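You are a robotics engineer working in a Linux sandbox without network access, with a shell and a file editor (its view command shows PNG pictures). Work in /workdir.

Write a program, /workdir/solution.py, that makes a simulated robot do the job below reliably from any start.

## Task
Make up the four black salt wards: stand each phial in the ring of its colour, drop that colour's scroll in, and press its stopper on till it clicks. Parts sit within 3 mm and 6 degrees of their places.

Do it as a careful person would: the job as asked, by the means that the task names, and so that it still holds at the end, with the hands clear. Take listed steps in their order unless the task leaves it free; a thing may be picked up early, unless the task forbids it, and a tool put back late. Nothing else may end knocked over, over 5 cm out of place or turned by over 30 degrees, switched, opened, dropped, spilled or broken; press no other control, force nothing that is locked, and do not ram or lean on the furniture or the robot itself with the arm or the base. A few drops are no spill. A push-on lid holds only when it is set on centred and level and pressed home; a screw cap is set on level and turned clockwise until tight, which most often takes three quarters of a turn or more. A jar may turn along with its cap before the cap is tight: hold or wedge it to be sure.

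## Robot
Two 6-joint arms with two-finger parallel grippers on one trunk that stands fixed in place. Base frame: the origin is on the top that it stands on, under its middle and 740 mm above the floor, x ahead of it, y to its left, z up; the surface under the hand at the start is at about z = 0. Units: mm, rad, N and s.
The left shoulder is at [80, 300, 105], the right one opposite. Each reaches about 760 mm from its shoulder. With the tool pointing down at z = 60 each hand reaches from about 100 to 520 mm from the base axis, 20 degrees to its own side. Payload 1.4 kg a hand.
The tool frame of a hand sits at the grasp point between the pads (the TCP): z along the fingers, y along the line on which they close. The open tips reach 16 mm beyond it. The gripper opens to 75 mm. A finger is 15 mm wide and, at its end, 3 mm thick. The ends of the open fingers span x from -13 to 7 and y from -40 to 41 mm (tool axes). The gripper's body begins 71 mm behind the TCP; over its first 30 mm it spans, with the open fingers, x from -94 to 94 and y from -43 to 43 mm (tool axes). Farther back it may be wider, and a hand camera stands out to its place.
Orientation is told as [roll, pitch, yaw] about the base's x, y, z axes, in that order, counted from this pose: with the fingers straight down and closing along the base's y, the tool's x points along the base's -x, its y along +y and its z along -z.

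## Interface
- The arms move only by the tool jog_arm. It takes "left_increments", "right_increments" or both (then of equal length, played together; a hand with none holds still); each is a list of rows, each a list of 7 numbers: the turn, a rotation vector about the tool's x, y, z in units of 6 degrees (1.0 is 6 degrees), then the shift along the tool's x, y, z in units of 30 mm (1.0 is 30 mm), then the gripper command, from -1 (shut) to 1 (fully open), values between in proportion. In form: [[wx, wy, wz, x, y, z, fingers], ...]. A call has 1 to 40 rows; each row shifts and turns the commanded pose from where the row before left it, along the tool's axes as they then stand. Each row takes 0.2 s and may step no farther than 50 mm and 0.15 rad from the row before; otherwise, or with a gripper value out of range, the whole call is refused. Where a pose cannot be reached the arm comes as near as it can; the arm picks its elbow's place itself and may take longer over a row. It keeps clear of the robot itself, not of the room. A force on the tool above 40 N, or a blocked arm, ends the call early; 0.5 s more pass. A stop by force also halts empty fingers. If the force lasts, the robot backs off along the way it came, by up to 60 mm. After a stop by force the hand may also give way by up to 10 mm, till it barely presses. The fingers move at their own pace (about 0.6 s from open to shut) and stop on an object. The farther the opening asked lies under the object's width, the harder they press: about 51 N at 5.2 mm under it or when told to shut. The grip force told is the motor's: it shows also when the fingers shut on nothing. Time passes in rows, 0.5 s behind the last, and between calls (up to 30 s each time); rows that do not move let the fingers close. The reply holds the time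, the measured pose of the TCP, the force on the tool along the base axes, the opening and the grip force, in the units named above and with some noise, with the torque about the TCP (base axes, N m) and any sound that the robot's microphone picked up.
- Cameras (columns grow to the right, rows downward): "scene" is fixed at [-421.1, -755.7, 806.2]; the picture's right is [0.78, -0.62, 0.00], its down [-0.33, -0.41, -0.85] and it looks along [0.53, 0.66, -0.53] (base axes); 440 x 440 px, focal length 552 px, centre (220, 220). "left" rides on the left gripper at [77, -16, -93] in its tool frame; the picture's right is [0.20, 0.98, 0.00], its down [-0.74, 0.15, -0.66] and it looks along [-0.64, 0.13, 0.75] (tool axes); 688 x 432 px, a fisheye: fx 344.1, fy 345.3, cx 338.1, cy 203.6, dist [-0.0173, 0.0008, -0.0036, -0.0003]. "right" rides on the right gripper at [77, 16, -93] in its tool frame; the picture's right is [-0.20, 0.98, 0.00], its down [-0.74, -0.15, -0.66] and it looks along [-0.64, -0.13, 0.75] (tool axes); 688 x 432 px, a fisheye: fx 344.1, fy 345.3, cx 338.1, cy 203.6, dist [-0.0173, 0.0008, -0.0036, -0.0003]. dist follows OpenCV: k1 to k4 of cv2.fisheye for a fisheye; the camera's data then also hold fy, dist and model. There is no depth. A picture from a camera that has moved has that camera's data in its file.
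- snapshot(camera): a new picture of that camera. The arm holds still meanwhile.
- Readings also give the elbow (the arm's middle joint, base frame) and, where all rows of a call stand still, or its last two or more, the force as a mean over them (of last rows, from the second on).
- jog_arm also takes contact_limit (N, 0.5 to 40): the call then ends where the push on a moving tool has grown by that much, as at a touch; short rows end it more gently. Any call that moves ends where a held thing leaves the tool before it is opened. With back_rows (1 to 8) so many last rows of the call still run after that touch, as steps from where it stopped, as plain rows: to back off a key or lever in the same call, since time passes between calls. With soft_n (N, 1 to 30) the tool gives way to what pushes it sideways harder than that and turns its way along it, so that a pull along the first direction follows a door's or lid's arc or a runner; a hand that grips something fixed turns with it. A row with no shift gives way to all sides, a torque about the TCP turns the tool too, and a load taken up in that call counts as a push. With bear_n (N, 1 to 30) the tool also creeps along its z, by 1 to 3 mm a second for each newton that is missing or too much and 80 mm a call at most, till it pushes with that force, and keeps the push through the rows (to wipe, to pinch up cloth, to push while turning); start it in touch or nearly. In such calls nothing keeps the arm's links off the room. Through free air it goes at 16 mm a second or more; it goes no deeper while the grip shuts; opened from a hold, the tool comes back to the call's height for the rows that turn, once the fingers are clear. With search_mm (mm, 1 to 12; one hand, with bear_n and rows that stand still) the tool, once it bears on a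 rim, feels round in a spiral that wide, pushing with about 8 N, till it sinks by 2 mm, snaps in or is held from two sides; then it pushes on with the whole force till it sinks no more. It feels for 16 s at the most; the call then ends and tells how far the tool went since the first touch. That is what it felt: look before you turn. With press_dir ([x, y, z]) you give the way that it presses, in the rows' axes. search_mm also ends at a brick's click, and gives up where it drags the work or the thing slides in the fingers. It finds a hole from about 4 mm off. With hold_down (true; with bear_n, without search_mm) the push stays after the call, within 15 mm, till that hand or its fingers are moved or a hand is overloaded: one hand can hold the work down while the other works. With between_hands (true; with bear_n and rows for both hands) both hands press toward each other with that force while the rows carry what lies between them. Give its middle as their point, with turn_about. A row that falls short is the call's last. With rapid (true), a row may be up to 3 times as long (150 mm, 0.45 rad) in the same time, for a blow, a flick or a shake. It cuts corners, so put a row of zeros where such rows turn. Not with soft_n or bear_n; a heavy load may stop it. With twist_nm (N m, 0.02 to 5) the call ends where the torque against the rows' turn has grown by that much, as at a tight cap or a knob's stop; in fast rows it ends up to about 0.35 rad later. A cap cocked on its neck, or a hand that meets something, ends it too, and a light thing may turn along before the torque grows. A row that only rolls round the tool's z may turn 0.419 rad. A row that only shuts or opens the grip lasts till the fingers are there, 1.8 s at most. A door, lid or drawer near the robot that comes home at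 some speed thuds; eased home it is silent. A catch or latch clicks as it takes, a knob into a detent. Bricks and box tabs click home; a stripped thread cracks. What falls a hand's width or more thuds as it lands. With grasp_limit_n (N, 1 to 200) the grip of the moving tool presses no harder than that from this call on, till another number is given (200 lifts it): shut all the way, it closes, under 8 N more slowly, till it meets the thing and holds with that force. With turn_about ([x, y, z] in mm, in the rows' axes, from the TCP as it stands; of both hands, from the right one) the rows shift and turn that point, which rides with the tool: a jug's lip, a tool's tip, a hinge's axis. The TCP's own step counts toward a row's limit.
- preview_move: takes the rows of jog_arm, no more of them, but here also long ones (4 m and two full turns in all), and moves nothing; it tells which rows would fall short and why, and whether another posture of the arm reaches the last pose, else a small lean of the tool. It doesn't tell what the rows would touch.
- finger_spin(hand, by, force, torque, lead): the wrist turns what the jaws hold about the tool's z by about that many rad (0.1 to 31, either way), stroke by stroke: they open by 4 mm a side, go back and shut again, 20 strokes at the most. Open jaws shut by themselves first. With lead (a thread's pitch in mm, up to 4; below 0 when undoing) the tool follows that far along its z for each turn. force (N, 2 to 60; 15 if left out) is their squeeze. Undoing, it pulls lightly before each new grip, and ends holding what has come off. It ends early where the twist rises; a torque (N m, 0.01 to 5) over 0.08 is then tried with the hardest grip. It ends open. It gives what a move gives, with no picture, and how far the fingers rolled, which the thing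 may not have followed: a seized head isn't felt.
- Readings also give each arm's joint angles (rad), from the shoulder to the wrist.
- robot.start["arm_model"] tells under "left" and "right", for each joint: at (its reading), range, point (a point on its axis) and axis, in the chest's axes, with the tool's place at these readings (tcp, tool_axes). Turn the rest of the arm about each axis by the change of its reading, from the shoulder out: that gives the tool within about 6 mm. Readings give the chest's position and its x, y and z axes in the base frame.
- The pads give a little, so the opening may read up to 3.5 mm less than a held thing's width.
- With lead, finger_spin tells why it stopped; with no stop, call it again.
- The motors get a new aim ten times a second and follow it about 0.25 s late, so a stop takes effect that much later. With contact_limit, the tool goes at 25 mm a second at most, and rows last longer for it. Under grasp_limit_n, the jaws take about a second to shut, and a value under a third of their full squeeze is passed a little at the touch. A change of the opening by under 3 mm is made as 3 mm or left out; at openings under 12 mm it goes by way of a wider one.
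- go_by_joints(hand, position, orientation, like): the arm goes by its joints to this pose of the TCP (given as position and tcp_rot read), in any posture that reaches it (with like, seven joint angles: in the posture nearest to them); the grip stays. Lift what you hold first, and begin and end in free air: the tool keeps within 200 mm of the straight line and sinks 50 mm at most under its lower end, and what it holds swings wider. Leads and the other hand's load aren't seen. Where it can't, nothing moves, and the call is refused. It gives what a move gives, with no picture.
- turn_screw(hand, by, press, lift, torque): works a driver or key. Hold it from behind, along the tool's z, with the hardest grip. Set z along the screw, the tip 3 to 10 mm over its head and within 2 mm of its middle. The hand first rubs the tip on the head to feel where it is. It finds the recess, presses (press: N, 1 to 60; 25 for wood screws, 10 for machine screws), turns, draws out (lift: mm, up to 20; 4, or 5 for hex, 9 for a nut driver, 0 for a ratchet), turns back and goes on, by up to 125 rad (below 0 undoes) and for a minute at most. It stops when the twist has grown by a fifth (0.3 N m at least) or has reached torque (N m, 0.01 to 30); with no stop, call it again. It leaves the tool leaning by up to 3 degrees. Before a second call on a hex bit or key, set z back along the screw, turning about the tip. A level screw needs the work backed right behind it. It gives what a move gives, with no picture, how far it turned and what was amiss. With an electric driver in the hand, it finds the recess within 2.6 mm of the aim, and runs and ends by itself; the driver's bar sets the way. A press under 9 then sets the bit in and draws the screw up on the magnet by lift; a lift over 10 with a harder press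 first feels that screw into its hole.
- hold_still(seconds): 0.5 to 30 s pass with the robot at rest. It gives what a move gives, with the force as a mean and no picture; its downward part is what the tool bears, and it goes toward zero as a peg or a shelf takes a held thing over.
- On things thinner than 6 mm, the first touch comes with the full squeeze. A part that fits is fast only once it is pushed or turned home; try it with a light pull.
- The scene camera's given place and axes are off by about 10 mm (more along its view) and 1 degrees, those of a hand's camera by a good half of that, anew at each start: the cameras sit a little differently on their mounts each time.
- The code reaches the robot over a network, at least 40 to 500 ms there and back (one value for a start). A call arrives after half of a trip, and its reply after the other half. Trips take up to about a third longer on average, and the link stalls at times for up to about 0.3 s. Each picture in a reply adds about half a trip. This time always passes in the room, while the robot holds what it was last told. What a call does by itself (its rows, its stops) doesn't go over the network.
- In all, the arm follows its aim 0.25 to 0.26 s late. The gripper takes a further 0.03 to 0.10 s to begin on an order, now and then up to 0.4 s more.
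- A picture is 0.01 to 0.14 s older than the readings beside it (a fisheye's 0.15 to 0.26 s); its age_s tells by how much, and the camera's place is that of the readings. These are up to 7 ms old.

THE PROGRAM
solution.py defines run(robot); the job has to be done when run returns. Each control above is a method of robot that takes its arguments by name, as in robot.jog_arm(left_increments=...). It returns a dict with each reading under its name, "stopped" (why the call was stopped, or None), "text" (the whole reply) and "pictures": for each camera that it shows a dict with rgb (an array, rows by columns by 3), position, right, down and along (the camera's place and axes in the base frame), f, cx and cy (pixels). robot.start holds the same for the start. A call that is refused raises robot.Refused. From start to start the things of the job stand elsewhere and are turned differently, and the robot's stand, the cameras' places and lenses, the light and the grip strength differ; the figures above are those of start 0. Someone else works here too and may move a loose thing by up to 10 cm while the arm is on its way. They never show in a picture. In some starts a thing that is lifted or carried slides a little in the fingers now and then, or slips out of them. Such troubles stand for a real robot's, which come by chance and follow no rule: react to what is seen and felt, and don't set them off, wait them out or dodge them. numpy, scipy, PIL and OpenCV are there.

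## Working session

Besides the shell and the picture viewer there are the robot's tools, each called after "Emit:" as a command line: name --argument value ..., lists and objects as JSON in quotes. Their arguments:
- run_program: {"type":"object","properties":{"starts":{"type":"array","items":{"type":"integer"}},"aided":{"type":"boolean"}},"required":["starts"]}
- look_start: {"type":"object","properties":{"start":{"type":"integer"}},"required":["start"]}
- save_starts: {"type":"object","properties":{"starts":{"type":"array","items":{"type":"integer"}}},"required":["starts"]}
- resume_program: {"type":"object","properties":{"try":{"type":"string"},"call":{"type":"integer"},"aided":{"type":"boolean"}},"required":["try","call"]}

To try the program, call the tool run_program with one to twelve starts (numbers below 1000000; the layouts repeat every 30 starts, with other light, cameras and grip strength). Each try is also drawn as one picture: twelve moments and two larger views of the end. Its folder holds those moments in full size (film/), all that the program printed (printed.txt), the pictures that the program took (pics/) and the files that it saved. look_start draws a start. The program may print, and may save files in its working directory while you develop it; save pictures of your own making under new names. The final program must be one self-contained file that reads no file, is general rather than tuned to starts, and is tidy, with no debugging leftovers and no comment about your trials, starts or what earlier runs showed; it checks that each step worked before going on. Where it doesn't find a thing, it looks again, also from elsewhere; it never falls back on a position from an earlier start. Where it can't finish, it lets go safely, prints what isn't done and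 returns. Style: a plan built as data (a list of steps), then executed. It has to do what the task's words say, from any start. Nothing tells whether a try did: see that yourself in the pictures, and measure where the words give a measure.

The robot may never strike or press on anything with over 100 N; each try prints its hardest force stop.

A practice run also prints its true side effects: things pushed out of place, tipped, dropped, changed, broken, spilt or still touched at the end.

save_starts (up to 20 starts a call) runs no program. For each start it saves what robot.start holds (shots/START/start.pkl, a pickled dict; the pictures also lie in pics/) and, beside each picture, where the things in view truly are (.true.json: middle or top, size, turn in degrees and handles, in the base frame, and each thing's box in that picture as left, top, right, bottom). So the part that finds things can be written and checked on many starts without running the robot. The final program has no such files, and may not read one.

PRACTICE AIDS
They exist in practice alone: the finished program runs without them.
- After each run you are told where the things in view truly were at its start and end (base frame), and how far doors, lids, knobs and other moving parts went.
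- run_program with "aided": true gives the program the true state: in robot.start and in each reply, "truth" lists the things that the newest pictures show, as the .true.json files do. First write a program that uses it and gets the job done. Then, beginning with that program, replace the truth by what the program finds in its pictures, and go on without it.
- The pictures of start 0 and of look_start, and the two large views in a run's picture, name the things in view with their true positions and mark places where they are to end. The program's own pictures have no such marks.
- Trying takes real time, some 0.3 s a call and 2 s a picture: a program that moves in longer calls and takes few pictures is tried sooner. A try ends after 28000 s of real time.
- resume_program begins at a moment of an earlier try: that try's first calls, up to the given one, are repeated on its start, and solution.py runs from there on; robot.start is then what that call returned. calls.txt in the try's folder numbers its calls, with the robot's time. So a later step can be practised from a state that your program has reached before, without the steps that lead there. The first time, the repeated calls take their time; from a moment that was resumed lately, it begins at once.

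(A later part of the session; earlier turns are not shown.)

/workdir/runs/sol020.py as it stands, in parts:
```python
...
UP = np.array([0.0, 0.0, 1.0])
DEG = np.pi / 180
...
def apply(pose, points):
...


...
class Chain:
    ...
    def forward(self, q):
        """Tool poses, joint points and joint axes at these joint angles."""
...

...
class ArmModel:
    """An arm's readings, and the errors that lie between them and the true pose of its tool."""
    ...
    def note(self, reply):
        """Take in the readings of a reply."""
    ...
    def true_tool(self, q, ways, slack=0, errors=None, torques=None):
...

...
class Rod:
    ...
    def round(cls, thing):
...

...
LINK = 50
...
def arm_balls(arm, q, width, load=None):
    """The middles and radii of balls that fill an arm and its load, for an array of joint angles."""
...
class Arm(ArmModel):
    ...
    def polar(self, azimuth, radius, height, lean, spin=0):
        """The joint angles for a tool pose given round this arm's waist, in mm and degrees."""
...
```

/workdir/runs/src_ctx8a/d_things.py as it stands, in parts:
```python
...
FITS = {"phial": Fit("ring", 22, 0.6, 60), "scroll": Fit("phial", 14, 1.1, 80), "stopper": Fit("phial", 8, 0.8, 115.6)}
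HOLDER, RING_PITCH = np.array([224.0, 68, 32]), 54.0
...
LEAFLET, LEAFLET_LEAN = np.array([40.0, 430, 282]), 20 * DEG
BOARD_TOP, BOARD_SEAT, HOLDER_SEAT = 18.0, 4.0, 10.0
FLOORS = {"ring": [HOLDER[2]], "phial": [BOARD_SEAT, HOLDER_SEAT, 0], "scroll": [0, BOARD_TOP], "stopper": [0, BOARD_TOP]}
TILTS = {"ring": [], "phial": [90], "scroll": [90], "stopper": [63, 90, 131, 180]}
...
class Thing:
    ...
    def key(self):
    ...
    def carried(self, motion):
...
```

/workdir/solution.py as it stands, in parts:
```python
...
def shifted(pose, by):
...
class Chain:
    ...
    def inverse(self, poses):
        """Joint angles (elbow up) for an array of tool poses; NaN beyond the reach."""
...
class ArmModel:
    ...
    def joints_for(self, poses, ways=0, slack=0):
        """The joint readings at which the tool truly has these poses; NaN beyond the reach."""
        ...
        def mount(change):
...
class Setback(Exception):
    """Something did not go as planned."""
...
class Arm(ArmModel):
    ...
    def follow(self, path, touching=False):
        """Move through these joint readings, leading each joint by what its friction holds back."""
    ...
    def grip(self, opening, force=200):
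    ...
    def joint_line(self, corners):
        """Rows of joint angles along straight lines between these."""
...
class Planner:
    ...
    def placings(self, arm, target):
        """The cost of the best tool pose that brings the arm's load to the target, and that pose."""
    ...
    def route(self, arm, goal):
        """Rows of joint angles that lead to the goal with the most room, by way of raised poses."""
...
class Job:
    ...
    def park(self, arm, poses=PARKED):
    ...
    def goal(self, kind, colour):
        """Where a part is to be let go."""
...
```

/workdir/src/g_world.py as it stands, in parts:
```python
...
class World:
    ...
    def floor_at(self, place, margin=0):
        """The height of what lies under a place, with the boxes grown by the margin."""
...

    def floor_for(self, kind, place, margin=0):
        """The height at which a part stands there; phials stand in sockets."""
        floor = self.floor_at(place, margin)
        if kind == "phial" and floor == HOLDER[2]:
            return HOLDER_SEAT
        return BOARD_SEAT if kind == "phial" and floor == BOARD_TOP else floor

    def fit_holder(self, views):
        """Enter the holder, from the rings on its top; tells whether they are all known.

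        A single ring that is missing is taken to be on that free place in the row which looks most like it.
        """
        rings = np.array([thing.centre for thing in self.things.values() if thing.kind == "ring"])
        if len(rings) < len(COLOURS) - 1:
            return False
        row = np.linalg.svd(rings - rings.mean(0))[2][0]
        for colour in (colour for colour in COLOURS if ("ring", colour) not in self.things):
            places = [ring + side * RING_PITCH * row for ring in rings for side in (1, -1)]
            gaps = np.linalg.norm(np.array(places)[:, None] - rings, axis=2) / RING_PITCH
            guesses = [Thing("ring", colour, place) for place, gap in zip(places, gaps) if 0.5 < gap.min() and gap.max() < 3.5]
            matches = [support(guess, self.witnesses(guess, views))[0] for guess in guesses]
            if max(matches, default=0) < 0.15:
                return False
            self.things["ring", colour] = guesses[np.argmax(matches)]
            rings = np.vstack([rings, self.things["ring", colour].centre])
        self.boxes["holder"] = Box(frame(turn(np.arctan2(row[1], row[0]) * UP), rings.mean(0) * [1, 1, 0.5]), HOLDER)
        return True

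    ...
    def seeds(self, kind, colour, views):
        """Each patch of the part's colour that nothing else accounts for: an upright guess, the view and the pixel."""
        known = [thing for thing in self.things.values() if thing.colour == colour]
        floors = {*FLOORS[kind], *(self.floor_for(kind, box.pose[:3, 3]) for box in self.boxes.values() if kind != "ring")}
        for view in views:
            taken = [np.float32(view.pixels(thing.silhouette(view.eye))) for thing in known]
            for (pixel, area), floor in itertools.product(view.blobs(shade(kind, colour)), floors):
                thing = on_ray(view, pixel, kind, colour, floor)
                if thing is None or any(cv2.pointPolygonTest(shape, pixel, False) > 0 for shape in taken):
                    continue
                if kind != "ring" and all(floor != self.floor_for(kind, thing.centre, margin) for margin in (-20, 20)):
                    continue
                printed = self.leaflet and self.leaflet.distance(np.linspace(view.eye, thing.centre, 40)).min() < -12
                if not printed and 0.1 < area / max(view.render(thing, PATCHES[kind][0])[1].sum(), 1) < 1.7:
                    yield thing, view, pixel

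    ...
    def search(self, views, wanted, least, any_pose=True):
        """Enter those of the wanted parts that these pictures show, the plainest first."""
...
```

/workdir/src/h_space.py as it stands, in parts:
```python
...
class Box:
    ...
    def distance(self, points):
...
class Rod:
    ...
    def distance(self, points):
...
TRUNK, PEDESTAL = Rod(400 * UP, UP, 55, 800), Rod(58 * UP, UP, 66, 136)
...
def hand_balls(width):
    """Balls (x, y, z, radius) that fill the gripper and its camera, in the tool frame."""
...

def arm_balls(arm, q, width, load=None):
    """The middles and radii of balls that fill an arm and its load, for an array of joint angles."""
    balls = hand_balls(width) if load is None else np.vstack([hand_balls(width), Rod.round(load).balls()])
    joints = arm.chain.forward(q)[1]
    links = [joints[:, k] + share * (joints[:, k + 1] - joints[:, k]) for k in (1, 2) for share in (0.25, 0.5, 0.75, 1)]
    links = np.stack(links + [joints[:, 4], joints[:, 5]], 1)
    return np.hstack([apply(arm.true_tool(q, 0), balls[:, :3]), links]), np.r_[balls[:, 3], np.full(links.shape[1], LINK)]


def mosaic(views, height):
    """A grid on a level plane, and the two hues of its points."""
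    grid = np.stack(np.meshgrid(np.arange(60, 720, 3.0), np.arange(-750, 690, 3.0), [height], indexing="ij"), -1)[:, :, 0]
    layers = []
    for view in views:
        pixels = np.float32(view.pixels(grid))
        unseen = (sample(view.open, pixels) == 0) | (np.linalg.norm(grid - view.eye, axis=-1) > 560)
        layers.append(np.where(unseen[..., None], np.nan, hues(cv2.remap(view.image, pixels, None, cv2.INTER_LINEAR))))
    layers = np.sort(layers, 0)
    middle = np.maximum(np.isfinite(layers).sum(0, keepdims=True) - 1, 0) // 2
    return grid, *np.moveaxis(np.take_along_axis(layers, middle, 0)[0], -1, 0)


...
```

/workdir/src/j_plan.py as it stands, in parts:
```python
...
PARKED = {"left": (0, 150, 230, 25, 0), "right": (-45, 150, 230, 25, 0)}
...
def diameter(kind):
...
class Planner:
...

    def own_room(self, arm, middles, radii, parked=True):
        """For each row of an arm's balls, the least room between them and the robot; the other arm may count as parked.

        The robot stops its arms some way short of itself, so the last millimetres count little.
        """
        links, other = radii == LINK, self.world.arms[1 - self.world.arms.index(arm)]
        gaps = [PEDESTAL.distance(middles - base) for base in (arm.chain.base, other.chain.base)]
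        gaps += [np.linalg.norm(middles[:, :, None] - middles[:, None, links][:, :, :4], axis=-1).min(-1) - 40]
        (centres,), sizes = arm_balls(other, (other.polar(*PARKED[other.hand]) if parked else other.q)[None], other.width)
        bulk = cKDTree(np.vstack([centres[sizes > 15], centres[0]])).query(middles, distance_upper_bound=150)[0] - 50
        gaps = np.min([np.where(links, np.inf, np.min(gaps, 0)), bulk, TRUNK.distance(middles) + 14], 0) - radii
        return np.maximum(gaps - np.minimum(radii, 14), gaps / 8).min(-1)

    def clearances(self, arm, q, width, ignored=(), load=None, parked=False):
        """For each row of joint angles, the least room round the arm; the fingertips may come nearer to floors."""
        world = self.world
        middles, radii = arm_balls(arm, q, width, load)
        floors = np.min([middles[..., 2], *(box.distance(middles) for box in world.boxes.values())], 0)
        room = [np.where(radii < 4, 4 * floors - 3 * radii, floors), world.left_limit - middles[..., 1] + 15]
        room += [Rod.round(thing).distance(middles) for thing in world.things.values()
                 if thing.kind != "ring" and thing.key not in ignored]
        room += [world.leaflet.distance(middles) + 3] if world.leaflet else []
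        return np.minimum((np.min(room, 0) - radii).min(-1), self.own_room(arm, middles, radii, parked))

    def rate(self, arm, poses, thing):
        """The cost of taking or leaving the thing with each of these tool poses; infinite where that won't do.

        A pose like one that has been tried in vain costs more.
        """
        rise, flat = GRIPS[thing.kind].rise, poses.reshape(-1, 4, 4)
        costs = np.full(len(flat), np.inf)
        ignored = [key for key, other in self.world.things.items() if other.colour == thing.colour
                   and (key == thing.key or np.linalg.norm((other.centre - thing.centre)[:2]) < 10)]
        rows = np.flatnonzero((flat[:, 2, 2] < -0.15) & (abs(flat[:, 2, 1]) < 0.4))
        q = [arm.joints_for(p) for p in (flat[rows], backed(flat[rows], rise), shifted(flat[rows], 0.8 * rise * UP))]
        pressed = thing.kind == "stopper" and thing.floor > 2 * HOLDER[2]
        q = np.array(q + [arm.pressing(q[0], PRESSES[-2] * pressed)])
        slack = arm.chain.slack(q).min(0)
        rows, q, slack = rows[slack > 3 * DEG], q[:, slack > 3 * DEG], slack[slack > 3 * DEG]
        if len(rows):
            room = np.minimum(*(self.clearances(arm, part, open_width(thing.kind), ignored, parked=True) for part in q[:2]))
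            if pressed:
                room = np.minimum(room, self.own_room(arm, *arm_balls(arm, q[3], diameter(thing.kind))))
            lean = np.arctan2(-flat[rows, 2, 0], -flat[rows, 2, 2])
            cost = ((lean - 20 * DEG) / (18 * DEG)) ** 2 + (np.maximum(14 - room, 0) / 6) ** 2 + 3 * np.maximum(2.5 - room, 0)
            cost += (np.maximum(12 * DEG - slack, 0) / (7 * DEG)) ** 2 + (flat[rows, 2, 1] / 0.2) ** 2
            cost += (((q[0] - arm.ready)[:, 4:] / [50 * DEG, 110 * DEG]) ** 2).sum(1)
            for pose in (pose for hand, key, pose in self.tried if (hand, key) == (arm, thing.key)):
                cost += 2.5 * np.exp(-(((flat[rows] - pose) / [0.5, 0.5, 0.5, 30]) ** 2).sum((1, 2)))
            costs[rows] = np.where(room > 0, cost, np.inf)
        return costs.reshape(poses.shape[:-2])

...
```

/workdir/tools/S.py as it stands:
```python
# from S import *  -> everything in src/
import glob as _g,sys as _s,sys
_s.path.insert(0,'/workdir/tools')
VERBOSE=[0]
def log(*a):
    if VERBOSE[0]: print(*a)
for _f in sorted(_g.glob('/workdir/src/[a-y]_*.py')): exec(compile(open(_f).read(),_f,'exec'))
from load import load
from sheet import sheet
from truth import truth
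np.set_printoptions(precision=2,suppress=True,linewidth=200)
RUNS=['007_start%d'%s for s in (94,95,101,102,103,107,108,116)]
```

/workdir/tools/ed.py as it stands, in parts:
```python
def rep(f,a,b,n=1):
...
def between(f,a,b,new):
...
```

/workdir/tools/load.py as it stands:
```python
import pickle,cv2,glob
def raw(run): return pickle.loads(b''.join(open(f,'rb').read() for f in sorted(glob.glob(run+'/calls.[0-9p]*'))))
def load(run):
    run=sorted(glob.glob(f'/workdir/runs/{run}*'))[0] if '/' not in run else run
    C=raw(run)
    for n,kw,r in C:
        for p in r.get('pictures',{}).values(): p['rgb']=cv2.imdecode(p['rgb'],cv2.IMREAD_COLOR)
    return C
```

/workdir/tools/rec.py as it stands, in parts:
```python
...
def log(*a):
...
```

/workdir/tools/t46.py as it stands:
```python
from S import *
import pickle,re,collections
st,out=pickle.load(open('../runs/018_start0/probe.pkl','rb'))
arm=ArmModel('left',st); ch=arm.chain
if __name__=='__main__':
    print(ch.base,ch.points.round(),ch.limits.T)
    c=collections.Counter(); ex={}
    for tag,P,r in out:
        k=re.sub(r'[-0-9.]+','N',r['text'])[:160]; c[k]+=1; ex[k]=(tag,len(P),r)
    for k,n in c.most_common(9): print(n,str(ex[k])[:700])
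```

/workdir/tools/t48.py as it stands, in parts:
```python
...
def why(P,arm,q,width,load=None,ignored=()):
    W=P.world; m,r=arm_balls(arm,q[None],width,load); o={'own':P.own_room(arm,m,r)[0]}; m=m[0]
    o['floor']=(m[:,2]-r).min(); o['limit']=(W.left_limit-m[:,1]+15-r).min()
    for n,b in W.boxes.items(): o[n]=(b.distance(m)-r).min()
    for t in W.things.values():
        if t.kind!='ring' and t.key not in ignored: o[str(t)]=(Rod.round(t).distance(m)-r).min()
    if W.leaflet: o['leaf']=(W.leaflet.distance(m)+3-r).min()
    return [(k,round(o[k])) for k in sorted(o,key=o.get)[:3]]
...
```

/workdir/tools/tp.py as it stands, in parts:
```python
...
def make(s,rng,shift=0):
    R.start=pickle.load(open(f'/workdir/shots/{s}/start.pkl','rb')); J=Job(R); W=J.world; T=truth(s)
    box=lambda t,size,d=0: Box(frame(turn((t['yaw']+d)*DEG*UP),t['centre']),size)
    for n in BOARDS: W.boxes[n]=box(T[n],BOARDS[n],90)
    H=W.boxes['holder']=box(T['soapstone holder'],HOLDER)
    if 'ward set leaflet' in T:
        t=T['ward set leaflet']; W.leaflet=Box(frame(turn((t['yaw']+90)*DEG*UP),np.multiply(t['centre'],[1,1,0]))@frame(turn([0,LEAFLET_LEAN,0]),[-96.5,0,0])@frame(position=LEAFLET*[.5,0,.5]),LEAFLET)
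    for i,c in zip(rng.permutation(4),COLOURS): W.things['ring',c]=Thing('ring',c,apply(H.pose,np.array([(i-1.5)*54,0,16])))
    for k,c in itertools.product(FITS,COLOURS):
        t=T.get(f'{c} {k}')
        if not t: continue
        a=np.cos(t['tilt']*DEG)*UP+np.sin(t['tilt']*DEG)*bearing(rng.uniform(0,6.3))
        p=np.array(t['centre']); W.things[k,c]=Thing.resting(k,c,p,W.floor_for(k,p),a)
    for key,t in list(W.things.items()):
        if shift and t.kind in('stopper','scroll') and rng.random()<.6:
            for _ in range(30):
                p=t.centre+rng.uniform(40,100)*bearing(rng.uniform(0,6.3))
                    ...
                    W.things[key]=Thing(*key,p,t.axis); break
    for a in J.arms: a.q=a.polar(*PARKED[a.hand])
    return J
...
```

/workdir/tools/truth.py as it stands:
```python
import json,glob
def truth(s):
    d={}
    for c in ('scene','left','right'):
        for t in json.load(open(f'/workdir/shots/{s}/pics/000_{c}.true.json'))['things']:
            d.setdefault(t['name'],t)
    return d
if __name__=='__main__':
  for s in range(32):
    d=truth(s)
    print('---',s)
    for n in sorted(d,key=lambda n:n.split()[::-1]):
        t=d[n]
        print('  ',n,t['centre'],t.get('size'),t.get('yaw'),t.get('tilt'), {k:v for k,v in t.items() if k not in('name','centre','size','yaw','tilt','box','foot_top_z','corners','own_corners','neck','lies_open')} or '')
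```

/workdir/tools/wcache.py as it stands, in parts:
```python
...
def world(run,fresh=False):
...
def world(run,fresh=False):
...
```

```bash
cd /workdir/tools; cat > t49.py <<'EOF'
from S import *
from load import raw
import re
for d in sys.argv[1:]:
    C=raw(d)
    for i,(n,kw,r) in enumerate(C):
        if 'would meet' in r['text']:
            h='left' if 'left_increments' in kw else 'right'; a=ArmModel(h,load(d)[0][2]); a.note(r); a.errors=np.zeros((5,6))
            m,rad=arm_balls(a,a.q[None],a.width); m=m[0]; H=rad!=LINK; J=a.chain.forward(a.q)[1]
            print(d[-11:],i,h,re.search(r'\(row.*?\)',r['text'])[0],'q',(a.q/DEG).round(),'tcp',a.reading[:3,3].round(),'cam',m[H][-1].round()); print('   joints',J.round().tolist())
            for nm,seg in (('upper',np.linspace(J[1],J[2],30)),('fore',np.linspace(J[2],J[3],30)[:24]),('ped',np.linspace(a.chain.base,a.chain.base+105*UP,9)),('oped',np.linspace(a.chain.base,a.chain.base+105*UP,9)*[1,-1,1]),('trunk',np.linspace(0*UP,600*UP,60))):
                D=np.linalg.norm(m[:,None]-seg,axis=2).min(1)-rad; D=np.where(H|(nm in('trunk','oped')),D,999); k=D.argmin(); print('     ',nm,D[k].round(),m[k].round(),rad[k])
EOF
python3 t49.py /workdir/runs/020_start40 /workdir/runs/017_start10
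```

```text
020_start40 144 right (row 2: the arm would meet the robot's body; short by 5.0 mm and 0.0 rad) q [ 88. -15. 146.  64. 116. -92.] tcp [ 176. -175.   47.] cam [ 206. -130.  162.]
   joints [[60.0, -300.0, 64.0], [61.0, -280.0, 105.0], [59.0, -347.0, 360.0], [65.0, -122.0, 245.0], [65.0, -103.0, 164.0], [80.0, -150.0, 143.0]]
      upper 71.0 [  79. -201.   72.] 17.0
      fore 85.0 [  78. -149.  146.] 40.0
      ped 84.0 [  79. -201.   72.] 17.0
      oped 357.0 [  65. -103.  164.] 50.0
      trunk 72.0 [  65. -103.  164.] 50.0
020_start40 148 right (row 2: the arm would meet the robot's body; short by 5.0 mm and 0.0 rad) q [ 88. -14. 145.  64. 116. -92.] tcp [ 176. -176.   48.] cam [ 206. -130.  163.]
   joints [[60.0, -300.0, 64.0], [61.0, -280.0, 105.0], [59.0, -345.0, 361.0], [65.0, -121.0, 245.0], [66.0, -102.0, 163.0], [80.0, -149.0, 143.0]]
      upper 71.0 [  80. -201.   72.] 17.0
      fore 85.0 [  78. -148.  147.] 40.0
      ped 84.0 [  80. -201.   72.] 17.0
      oped 356.0 [  66. -102.  163.] 50.0
      trunk 72.0 [  66. -102.  163.] 50.0
017_start10 134 right (row 2: the arm would meet the robot's body; short by 8.0 mm and 0.087 rad) q [ 86. -28. 150.  61. 115. -89.] tcp [ 177. -185.   52.] cam [ 210. -171.  174.]
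   joints [[60.0, -300.0, 64.0], [61.0, -280.0, 105.0], [53.0, -405.0, 337.0], [69.0, -166.0, 258.0], [71.0, -131.0, 182.0], [83.0, -173.0, 152.0]]
      upper 66.0 [  79. -206.   71.] 17.0
      fore 87.0 [  81. -172.  156.] 40.0
      ped 79.0 [  79. -206.   71.] 17.0
      oped 387.0 [  71. -131.  182.] 50.0
      trunk 99.0 [  71. -131.  182.] 50.0
017_start10 136 right (row 4: the arm would meet the robot's body; short by 10.0 mm and 0.017 rad) q [ 91. -27. 150.  62. 115. -89.] tcp [ 170. -180.   52.] cam [ 200. -159.  174.]
   joints [[60.0, -300.0, 64.0], [60.0, -280.0, 105.0], [61.0, -401.0, 339.0], [58.0, -163.0, 257.0], [58.0, -130.0, 180.0], [74.0, -172.0, 151.0]]
      upper 63.0 [  73. -208.   72.] 17.0
      fore 86.0 [  72. -172.  155.] 40.0
      ped 76.0 [  73. -208.   72.] 17.0
      oped 386.0 [  58. -130.  180.] 50.0
      trunk 92.0 [  58. -130.  180.] 50.0
```

View /workdir/start0/pics/000_scene.png

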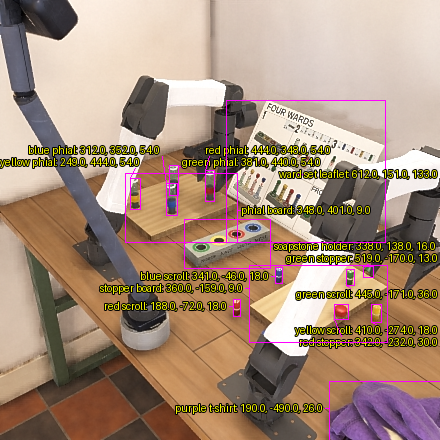

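```bash
cd /workdir; sed -n '/^def run/,$p' runs/018_start0/solution.py | tail -50; cd tools; cat > t50.py <<'EOF'
from t47 import *
for tag,pose in B:
    if tag[0]!='own':
        q=ch.inverse(pose[None]); m,r=arm_balls(arm,q,45); m=m[0]; k=(m[:,0]-r+1000*(m[:,1]>230)).argmin()
        print(tag,pose[:3,3].round(),'minx',m[k].round(),r[k])
EOF
python3 t50.py | head -70
```

```text
def run(robot):
    st=robot.start; out=[]
    ch=Chain(st["arm_model"]["left"], np.array(st["chest position"]))
    now=frame(Rotation.from_euler("xyz", st["left_tcp_rot"]).as_matrix()*[-1,1,-1], st["left_position"])
    def probe(tag,poses):
        poses=np.array(poses); ok=ch.slack(ch.inverse(poses))>0.5*DEG
        if not ok.any(): return
        i=ok.argmax(); poses=poses[i:]; ok=ok[i:]; poses=poses[:ok.argmin()] if not ok.all() else poses
        rows=[]
        for a,b in itertools.pairwise([now,*poses]):
            s=np.linalg.inv(a)@b; rows.append([*rotvec(s[:3,:3])/(6*DEG),*s[:3,3]/30,0.2])
        try: r=robot.preview_move(left_increments=np.array(rows).tolist()); r={k:v for k,v in r.items() if k not in('pictures','truth')}
        except robot.Refused as e: r={'text':'REFUSED '+str(e)}
        out.append((tag,poses,r))
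    for lean in range(-40,71,10):
        for spin in (0,45,-45,90,-90):
            for z in (20,70,120):
                probe(('own',lean,spin,z),[frame(attitude(spin*DEG,lean*DEG),ch.base+[r,0,z]) for r in range(330,90,-6)])
    for name,c in (('other',np.array([ch.base[0],-300,0])),('trunk',np.zeros(3))):
        for az in (10,40,70):
            for z in (20,60,110):
                for lean,spin in ((20,0),(30,50),(30,-50),(0,0)):
                    P=[c+r*bearing(np.array(az*DEG))+z*UP for r in range(260,26,-6)]
                    probe((name,lean,spin,z,az),[frame(attitude(ch.azimuth(p)+spin*DEG,lean*DEG),p) for p in P])
    pickle.dump(({k:v for k,v in st.items()},out),open('probe.pkl','wb'))
    print(len(out))
('other', 20, 0, 20, 40) [ 179. -200.   20.] minx [ 88. 183. 190.] 50.0
('other', 30, 50, 20, 40) [ 190. -191.   20.] minx [ 81. 189. 199.] 50.0
('other', 30, -50, 20, 40) [ 152. -223.   20.] minx [ 90. 180. 186.] 50.0
('other', 20, 0, 60, 40) [ 192. -189.   60.] minx [ 90. 187. 195.] 50.0
('other', 30, 50, 60, 40) [ 195. -186.   60.] minx [ 82. 192. 201.] 50.0
('other', 30, -50, 60, 40) [ 163. -214.   60.] minx [ 92. 183. 190.] 50.0
('other', 20, 0, 110, 40) [ 211. -173.  110.] minx [ 95. 189. 195.] 50.0
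('other', 30, 50, 110, 40) [ 212. -172.  110.] minx [ 85. 195. 203.] 50.0
('other', 30, -50, 110, 40) [ 180. -199.  110.] minx [ 96. 186. 191.] 50.0
('other', 20, 0, 20, 70) [ 115. -150.   20.] minx [ 71. 207. 214.] 50.0
('other', 30, -50, 20, 70) [ 104. -179.   20.] minx [ 77. 199. 208.] 50.0
('other', 0, 0, 20, 70) [ 124. -124.   20.] minx [ 78. 181. 190.] 50.0
('other', 20, 0, 60, 70) [ 108. -168.   60.] minx [ 70. 201. 211.] 50.0
('other', 30, -50, 60, 70) [ 104. -178.   60.] minx [ 77. 203. 211.] 50.0
('other', 0, 0, 60, 70) [ 124. -124.   60.] minx [ 78. 180. 190.] 50.0
('other', 20, 0, 110, 70) [  96. -201.  110.] minx [ 69. 180. 191.] 50.0
('other', 30, 50, 110, 70) [ 102. -183.  110.] minx [  -1. -125.  155.] 21.0
('other', 30, -50, 110, 70) [ 102. -183.  110.] minx [ 77. 199. 208.] 50.0
('trunk', 20, 0, 20, 10) [104.  18.  20.] minx [ 71. 228. 342.] 50.0
('trunk', 30, 50, 20, 10) [100.  18.  20.] minx [-6. 71. 65.] 21.0
('trunk', 30, -50, 20, 10) [93. 16. 20.] minx [ 39.  12. 109.] 17.0
('trunk', 0, 0, 20, 10) [104.  18.  20.] minx [ 72. 224. 294.] 50.0
('trunk', 20, 0, 60, 10) [95. 17. 60.] minx [ 75. 178. 335.] 50.0
('trunk', 30, 50, 60, 10) [84. 15. 60.] minx [-19.  75. 105.] 21.0
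('trunk', 30, -50, 60, 10) [78. 14. 60.] minx [ 24.  12. 149.] 17.0
('trunk', 0, 0, 60, 10) [95. 17. 60.] minx [ 70. 216. 361.] 50.0
('trunk', 20, 0, 110, 10) [ 71.  13. 110.] minx [ 65. 179. 359.] 50.0
('trunk', 30, 50, 110, 10) [ 61.  11. 110.] minx [-36.  79. 155.] 21.0
('trunk', 30, -50, 110, 10) [ 52.   9. 110.] minx [ -1.  12. 199.] 17.0
('trunk', 0, 0, 110, 10) [ 65.  11. 110.] minx [ 61. 219. 362.] 50.0
('trunk', 30, 50, 20, 40) [86. 72. 20.] minx [-18. 130.  65.] 21.0
('trunk', 30, -50, 20, 40) [49. 41. 20.] minx [ -4.  45. 109.] 17.0
('trunk', 0, 0, 20, 40) [92. 77. 20.] minx [ 74. 203. 341.] 50.0
('trunk', 20, 0, 60, 40) [192. 161.  60.] minx [164. 191. 301.] 50.0
('trunk', 30, 50, 60, 40) [71. 60. 60.] minx [-29. 124. 105.] 21.0
('trunk', 30, -50, 60, 40) [41. 35. 60.] minx [-12.  39. 149.] 17.0
('trunk', 0, 0, 60, 40) [80. 67. 60.] minx [ 68. 205. 351.] 50.0
('trunk', 20, 0, 110, 40) [ 53.  44. 110.] minx [ 16. -10. 191.] 17.0
('trunk', 30, 50, 110, 40) [ 54.  45. 110.] minx [-41. 116. 155.] 21.0
('trunk', 30, -50, 110, 40) [ 28.  24. 110.] minx [-25.  31. 199.] 17.0
('trunk', 0, 0, 110, 40) [ 59.  49. 110.] minx [ 23. -30. 167.] 17.0
```

```bash
cd /workdir/tools; cat > e1.py <<'EOF'
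from ed import *
between('h_space.py','def arm_balls(','def mosaic(','''def arm_balls(arm, q, width, load=None, as_read=False):
    """The middles and radii of balls that fill an arm and its load, truly or as read, for an array of joint angles."""
    balls = hand_balls(width) if load is None else np.vstack([hand_balls(width), Rod.round(load).balls()])
    tool, joints, _ = arm.chain.forward(q)
    links = [joints[:, k] + share * (joints[:, k + 1] - joints[:, k]) for k in (1, 2) for share in (0.25, 0.5, 0.75, 1)]
    links = np.stack(links + [joints[:, 4], joints[:, 5]], 1)
    hand = apply(tool if as_read else arm.true_tool(q, 0), balls[:, :3])
    return np.hstack([hand, links]), np.r_[balls[:, 3], np.full(links.shape[1], LINK)]


''')
between('j_plan.py','    def own_room(','    def clearances(','''    def own_room(self, arm, q, width, parked=True):
        """For each row of joint angles, the least room between the arm and the rest of the robot.

        The other arm may count as parked. The robot stops some way short of itself, so the last millimetres count little.
        """
        middles, radii = arm_balls(arm, q, width, as_read=True)
        links, other = radii == LINK, self.world.arms[1 - self.world.arms.index(arm)]
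        gaps = [PEDESTAL.distance(middles - base) for base in (arm.chain.base, other.chain.base)]
        gaps += [np.linalg.norm(middles[:, :, None] - middles[:, None, links][:, :, :4], axis=-1).min(-1) - 40]
        (centres,), sizes = arm_balls(other, (other.polar(*PARKED[other.hand]) if parked else other.q)[None], other.width)
        bulk = cKDTree(np.vstack([centres[sizes > 15], centres[0]])).query(middles, distance_upper_bound=160)[0] - 50
        gaps = np.min([np.where(links, np.inf, np.min(gaps, 0)), bulk, TRUNK.distance(middles) + 14], 0) - radii
        return np.maximum(gaps - np.minimum(radii, 17), gaps / 8).min(-1)

''')
rep('j_plan.py','self.own_room(arm, middles, radii, parked)','self.own_room(arm, q, width, parked)')
rep('j_plan.py','self.own_room(arm, *arm_balls(arm, q[3], diameter(thing.kind)))','self.own_room(arm, q[3], diameter(thing.kind))')
rep('/workdir/tools/t48.py','P.own_room(arm,m,r)','P.own_room(arm,q[None],width)')
EOF
python3 e1.py; export OMP_NUM_THREADS=1; (timeout 550 python3 tp.py 0 $(seq 0 14) > ../v/a.txt 2>&1 &  timeout 550 python3 tp.py 0 $(seq 15 29) > ../v/b.txt 2>&1; wait); cat ../v/a.txt ../v/b.txt; cat ../src/c_camera.py
```

```text
0 st[ 519. -170.] t64 r9 8s
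1 sc[ 413. -353.] t90 r17; st[ 510. -147.] t180 r40>r21>r16 23s
2  6s
3  6s
4 sc[ 393. -263.] t90 r15; FAIL yellow stopper [ 505.  -142.    13.2    0.3   -1.     0. ] ['linf'] no grasp 15s
5 st[ 509. -124.] t131 r35>r17 13s
6 sc[ 157. -235.] t0 l11 7s
7 sc[195. -57.] t90 r15 12s
8 sc[ 495. -245.] t0 r5>l0 8s
9 sc[230. -19.] t90 r13 11s
10 sc[ 190. -171.] t90 l19>l13 19s
11  5s
12 st[ 460. -556.] t63 r27>l13 12s
13 st[ 513. -387.] t180 r32>l20>r16 17s
14 sc[381. -78.] t90 l15 13s
15 st[ 305. -263.] t90 r13; st[ 197. -208.] t0 r8>l0 11s
16 sc[215. -40.] t90 r14 11s
17 sc[ 272. -475.] t90 r34>r13; st[ 333. -287.] t63 r11; st[ 405. -290.] t90 r23>r15 25s
18 sc[ 396. -316.] t90 r13; st[ 557. -350.] t180 r30>r18; st[ 399. -113.] t90 l22>r13 25s
19  5s
20  6s
21  6s
22  6s
23 st[ 453. -178.] t64 r20 8s
24 st[ 267. -235.] t90 r18 9s
25 st[ 549. -162.] t180 r31>r18 13s
26 sc[464. -58.] t90 l19; st[420. -41.] t180 l33>l19 22s
27 sc[ 208. -107.] t90 r16; sc[ 390. -301.] t90 r16 19s
28  6s
29 st[ 206. -222.] t63 l24>r11 13s
# ---------------------------------------------------------------- pictures

# Hues of the wooden table top and of empty glass, and how a scroll behind the glass turns its hue.
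WOOD, GLASS = np.array([0.26, 0.37]), np.array([-0.015, 0.195])
TINTS = {"red": (1, -0.2), "green": (-0.8, 0.6), "blue": (-0.3, -0.95), "yellow": (0.1, 1)}


def hues(rgb):
    """The logarithms of red over green and of green over blue."""
    return -np.diff(np.log(rgb + np.float32(6)))


def white_balance(image):
    """A table of levels that takes a camera's colour cast out, judged by its picture of the table top."""
    pixels = cv2.GaussianBlur(image, (0, 0), 2).reshape(-1, 3)
    casts = hues(pixels[(pixels.max(1) > 100) & (pixels.max(1) < 235)]) - WOOD
    casts = np.vstack([casts[abs(casts).max(1) < 0.28], np.zeros((2000, 2))])
    redder, yellower = np.clip(np.median(casts[casts[:, 0] >= np.median(casts[:, 0])], 0), -0.15, 0.15)
    levels = np.arange(256.0)[None, :, None]
    gains = np.exp(np.array([-redder, 0, yellower]) * (1 - (levels / 255) ** 6))
    return np.uint8(np.clip((levels + 6) * gains - 5.5, 0, 255))


def paint(rgb, colour):
    """A score that is above zero where the pixels have this colour."""
    level = np.log(rgb + np.float32(6))
    a, b = np.moveaxis(-np.diff(level), -1, 0)
    bleached = np.clip(0.5 * (level[..., 1] - 5.2), 0, 0.15)
    if colour == "red":
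        return np.minimum(a - 0.7 * b - 0.3, 3 * (b + 0.12))
    if colour == "green":
        return np.minimum(-a - 0.15, b)
    if colour == "blue":
        return np.minimum(-b - 0.8 * a - 0.2, 2 * (-b - 0.05))
    if colour == "yellow":
        return np.minimum(b - 0.5 * a - 0.52 + bleached, 3 * (0.65 - a)) - 3 * np.maximum(-a - 0.08, 0)
    if colour == "cream":
        return b - 1.8 * np.maximum(a, 0) - 0.24 + 0.85 * bleached - 3 * np.maximum(-a - 0.08, 0)
    if colour == "glare":
        return np.minimum(level[..., 1] - 5.3, 0.15 - a)
    if colour == "white":
        return level[..., 2] - 4.8
    return 4.6 - level.max(-1)


def shade(kind, colour):
    """The colour by which a part is told; the yellow ring is paler than the rest."""
    return "cream" if (kind, colour) == ("ring", "yellow") else colour


def normals(outline, inside):
    """Unit normals of short pieces of outline (n, 2 ends, 2), pointing away from the inside."""
    normal = unit((outline[:, 1] - outline[:, 0])[:, ::-1] * [1, -1] + 1e-9)
    return normal * np.sign(((outline[:, 0] - inside) * normal).sum(1))[:, None]


def edges(image, pixels, normal, colour, span):
    """Where the colour ends along each normal, within the span, or with no colour where anything changes.

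    Also tells which edges are there.
    """
    steps = np.arange(-span - 3, span + 3.01, 0.5)
    places = np.float32(pixels[:, None] + steps[:, None] * normal[:, None])
    profile = np.float32(cv2.remap(image, places[..., 0], places[..., 1], cv2.INTER_LINEAR))
    score = paint(profile, colour) if colour else profile / (profile.mean((1, 2), keepdims=True) + 12)
    if colour in COLOURS:
        score = np.maximum(score, np.minimum((42 - profile.max(-1)) / 40, 0.1) - 0.1 * np.maximum(profile.max(-1) - 42, 0))
    inner, outer = (score[:, 2:-10] + score[:, 4:-8]) / 2, (score[:, 8:-4] + score[:, 10:-2]) / 2
    if colour:
        contrast = np.clip(inner, -0.5, 0.35) - np.clip(outer, -0.15, 0.8) + 0.2 * (inner - outer)
    else:
        contrast = 0.3 * np.linalg.norm(inner - outer, axis=-1) ** 0.5
    contrast *= np.exp(-0.3 * (steps[6:-6] / span) ** 2)
    rows, best = np.arange(len(pixels)), contrast.argmax(1)
    piece = profile[rows[:, None], best[:, None] + np.arange(13)]
    beyond = piece[:, 10:12].mean(1)
    step = piece[:, 1:3].mean(1) - beyond
    share = ((piece - beyond[:, None]) * step[:, None]).sum(2) / ((step ** 2).sum(1) + 1e-6)[:, None]
    offset = steps[best + 6] + (np.clip(share[:, 2:11], 0, 1).sum(1) - 4.5) / 2
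    found = (contrast[rows, best] > 0.15) & (not colour or inner[rows, best] > -0.1)
    found &= (places.min((1, 2)) > 1) & (places.max(1) < np.array(image.shape[1::-1]) - 2).all(1)
    return pixels + offset[:, None] * normal, found


class Lens:
    """A fisheye lens."""

    def __init__(self, picture):
        self.focal = np.array([picture["f"], picture["fy"]])
        self.centre = np.array([picture["cx"], picture["cy"]])
        self.stretch = np.r_[picture["dist"][::-1], 1]

    def project(self, points):
        radius = np.hypot(points[..., 0], points[..., 1]) + 1e-9
        angle = np.minimum(np.arctan2(radius, points[..., 2]), 1.5)
        return self.centre + self.focal * points[..., :2] * (angle * np.polyval(self.stretch, angle ** 2) / radius)[..., None]

    def rays(self, pixels):
        flat = (pixels - self.centre) / self.focal
        angle = radius = np.linalg.norm(flat, axis=-1, keepdims=True) + 1e-9
        for _ in range(5):
            angle = radius / np.polyval(self.stretch, angle ** 2)
        return np.concatenate([flat * np.sin(angle) / radius, np.cos(angle)], -1)
```

```bash
cd /workdir/tools; cat > e1.py <<'EOF'
from ed import *
between('g_world.py','    def floor_for(','    def fit_holder(','''    def floors_for(self, kind, place):
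        """The heights at which a part may stand about there; phials may stand in sockets."""
        tops = {self.floor_at(place, margin) for margin in (-20, 20)}
        return tops | {SEATS.get(top, top) for top in tops if kind == "phial"}

''')
rep('g_world.py','''        floors = {*FLOORS[kind], *(self.floor_for(kind, box.pose[:3, 3]) for box in self.boxes.values() if kind != "ring")}
''','''        floors = set(FLOORS[kind])
        if kind != "ring" and (kind, colour) in self.last_seen:
            floors |= SEATS.keys()
''')
rep('g_world.py','''all(floor != self.floor_for(kind, thing.centre, margin) for margin in (-20, 20)):''','''floor not in self.floors_for(kind, thing.centre):''')
rep('d_things.py','''BOARD_TOP, BOARD_SEAT, HOLDER_SEAT = 18.0, 4.0, 10.0
FLOORS = {"ring": [HOLDER[2]], "phial": [BOARD_SEAT, HOLDER_SEAT, 0],''','''BOARD_TOP = 18.0
SEATS = {BOARD_TOP: 4.0, HOLDER[2]: 10.0}
FLOORS = {"ring": [HOLDER[2]], "phial": [*SEATS.values(), 0],''')
rep('/workdir/tools/tp.py','W.floor_for(k,p)','(4 if k=="phial" else W.floor_at(p))')
EOF
python3 e1.py; grep -n "_SEAT\|floor_for" ../src/*.py; cat > drop.py <<'EOF'
_approach = Job.approach; _dropped = set(); _rng = []
def _drop_approach(self, arm):
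    if not _rng: _rng.append(np.random.default_rng(int(abs(arm.mount[:3, 3]).sum() * 1000)))
    rng = _rng[0]; key = arm.load.key
    if key not in _dropped:
        _dropped.add(key)
        if rng.random() < DROP[key[0]]:
            pose = self.planner.placings(arm, self.goal(*key))[1]
            self.park(self.arms[1 - self.arms.index(arm)])
            path = self.planner.route(arm, arm.joints_for(shifted(pose, (FITS[key[0]].entry + 30) * UP)[None])[0])
            path = path[:max(1, int(len(path) * rng.uniform(0.3, 1)))]
            arm.follow(path)
            q = arm.q + np.r_[0, 0, 0, -rng.uniform(0, 25), rng.uniform(-25, 25), 0] * DEG
            if self.planner.clearances(arm, q[None], arm.width, load=arm.load)[0] > 5: arm.follow(arm.joint_line([arm.q, q]))
            log("DROPPED", key, arm.load.carried(arm.tool).state)
            arm.grip(45); arm.grip(0, 30)
            raise Setback("test drop")
    return _approach(self, arm)
Job.approach = _drop_approach
DROP = {"phial": 1, "scroll": 0.5, "stopper": 0.5}
ROUNDS = 1
EOF
cat build.py; cd ..; python3 tools/build.py tools/rec.py tools/drop.py; tail -5 solution.py; cp solution.py runs/sol021.py; python3 -c "import solution"
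```

```text
import glob,sys,re
final='--final' in sys.argv; args=[a for a in sys.argv[1:] if a!='--final']
parts=[open(f).read().rstrip('\n') for f in sorted(glob.glob('/workdir/src/[a-z]_*.py'))]
extra=[open(f).read().rstrip('\n') for f in args]
src='\n\n\n'.join(parts+extra)+'\n'
if final: src=''.join(l for l in src.splitlines(True) if not l.rstrip().endswith('# DBG'))
compile(src,'solution.py','exec')
open('/workdir/solution.py','w').write(src)
print(src.count('\n'),'lines')
2082 lines
            raise Setback("test drop")
    return _approach(self, arm)
Job.approach = _drop_approach
DROP = {"phial": 1, "scroll": 0.5, "stopper": 0.5}
ROUNDS = 1
```

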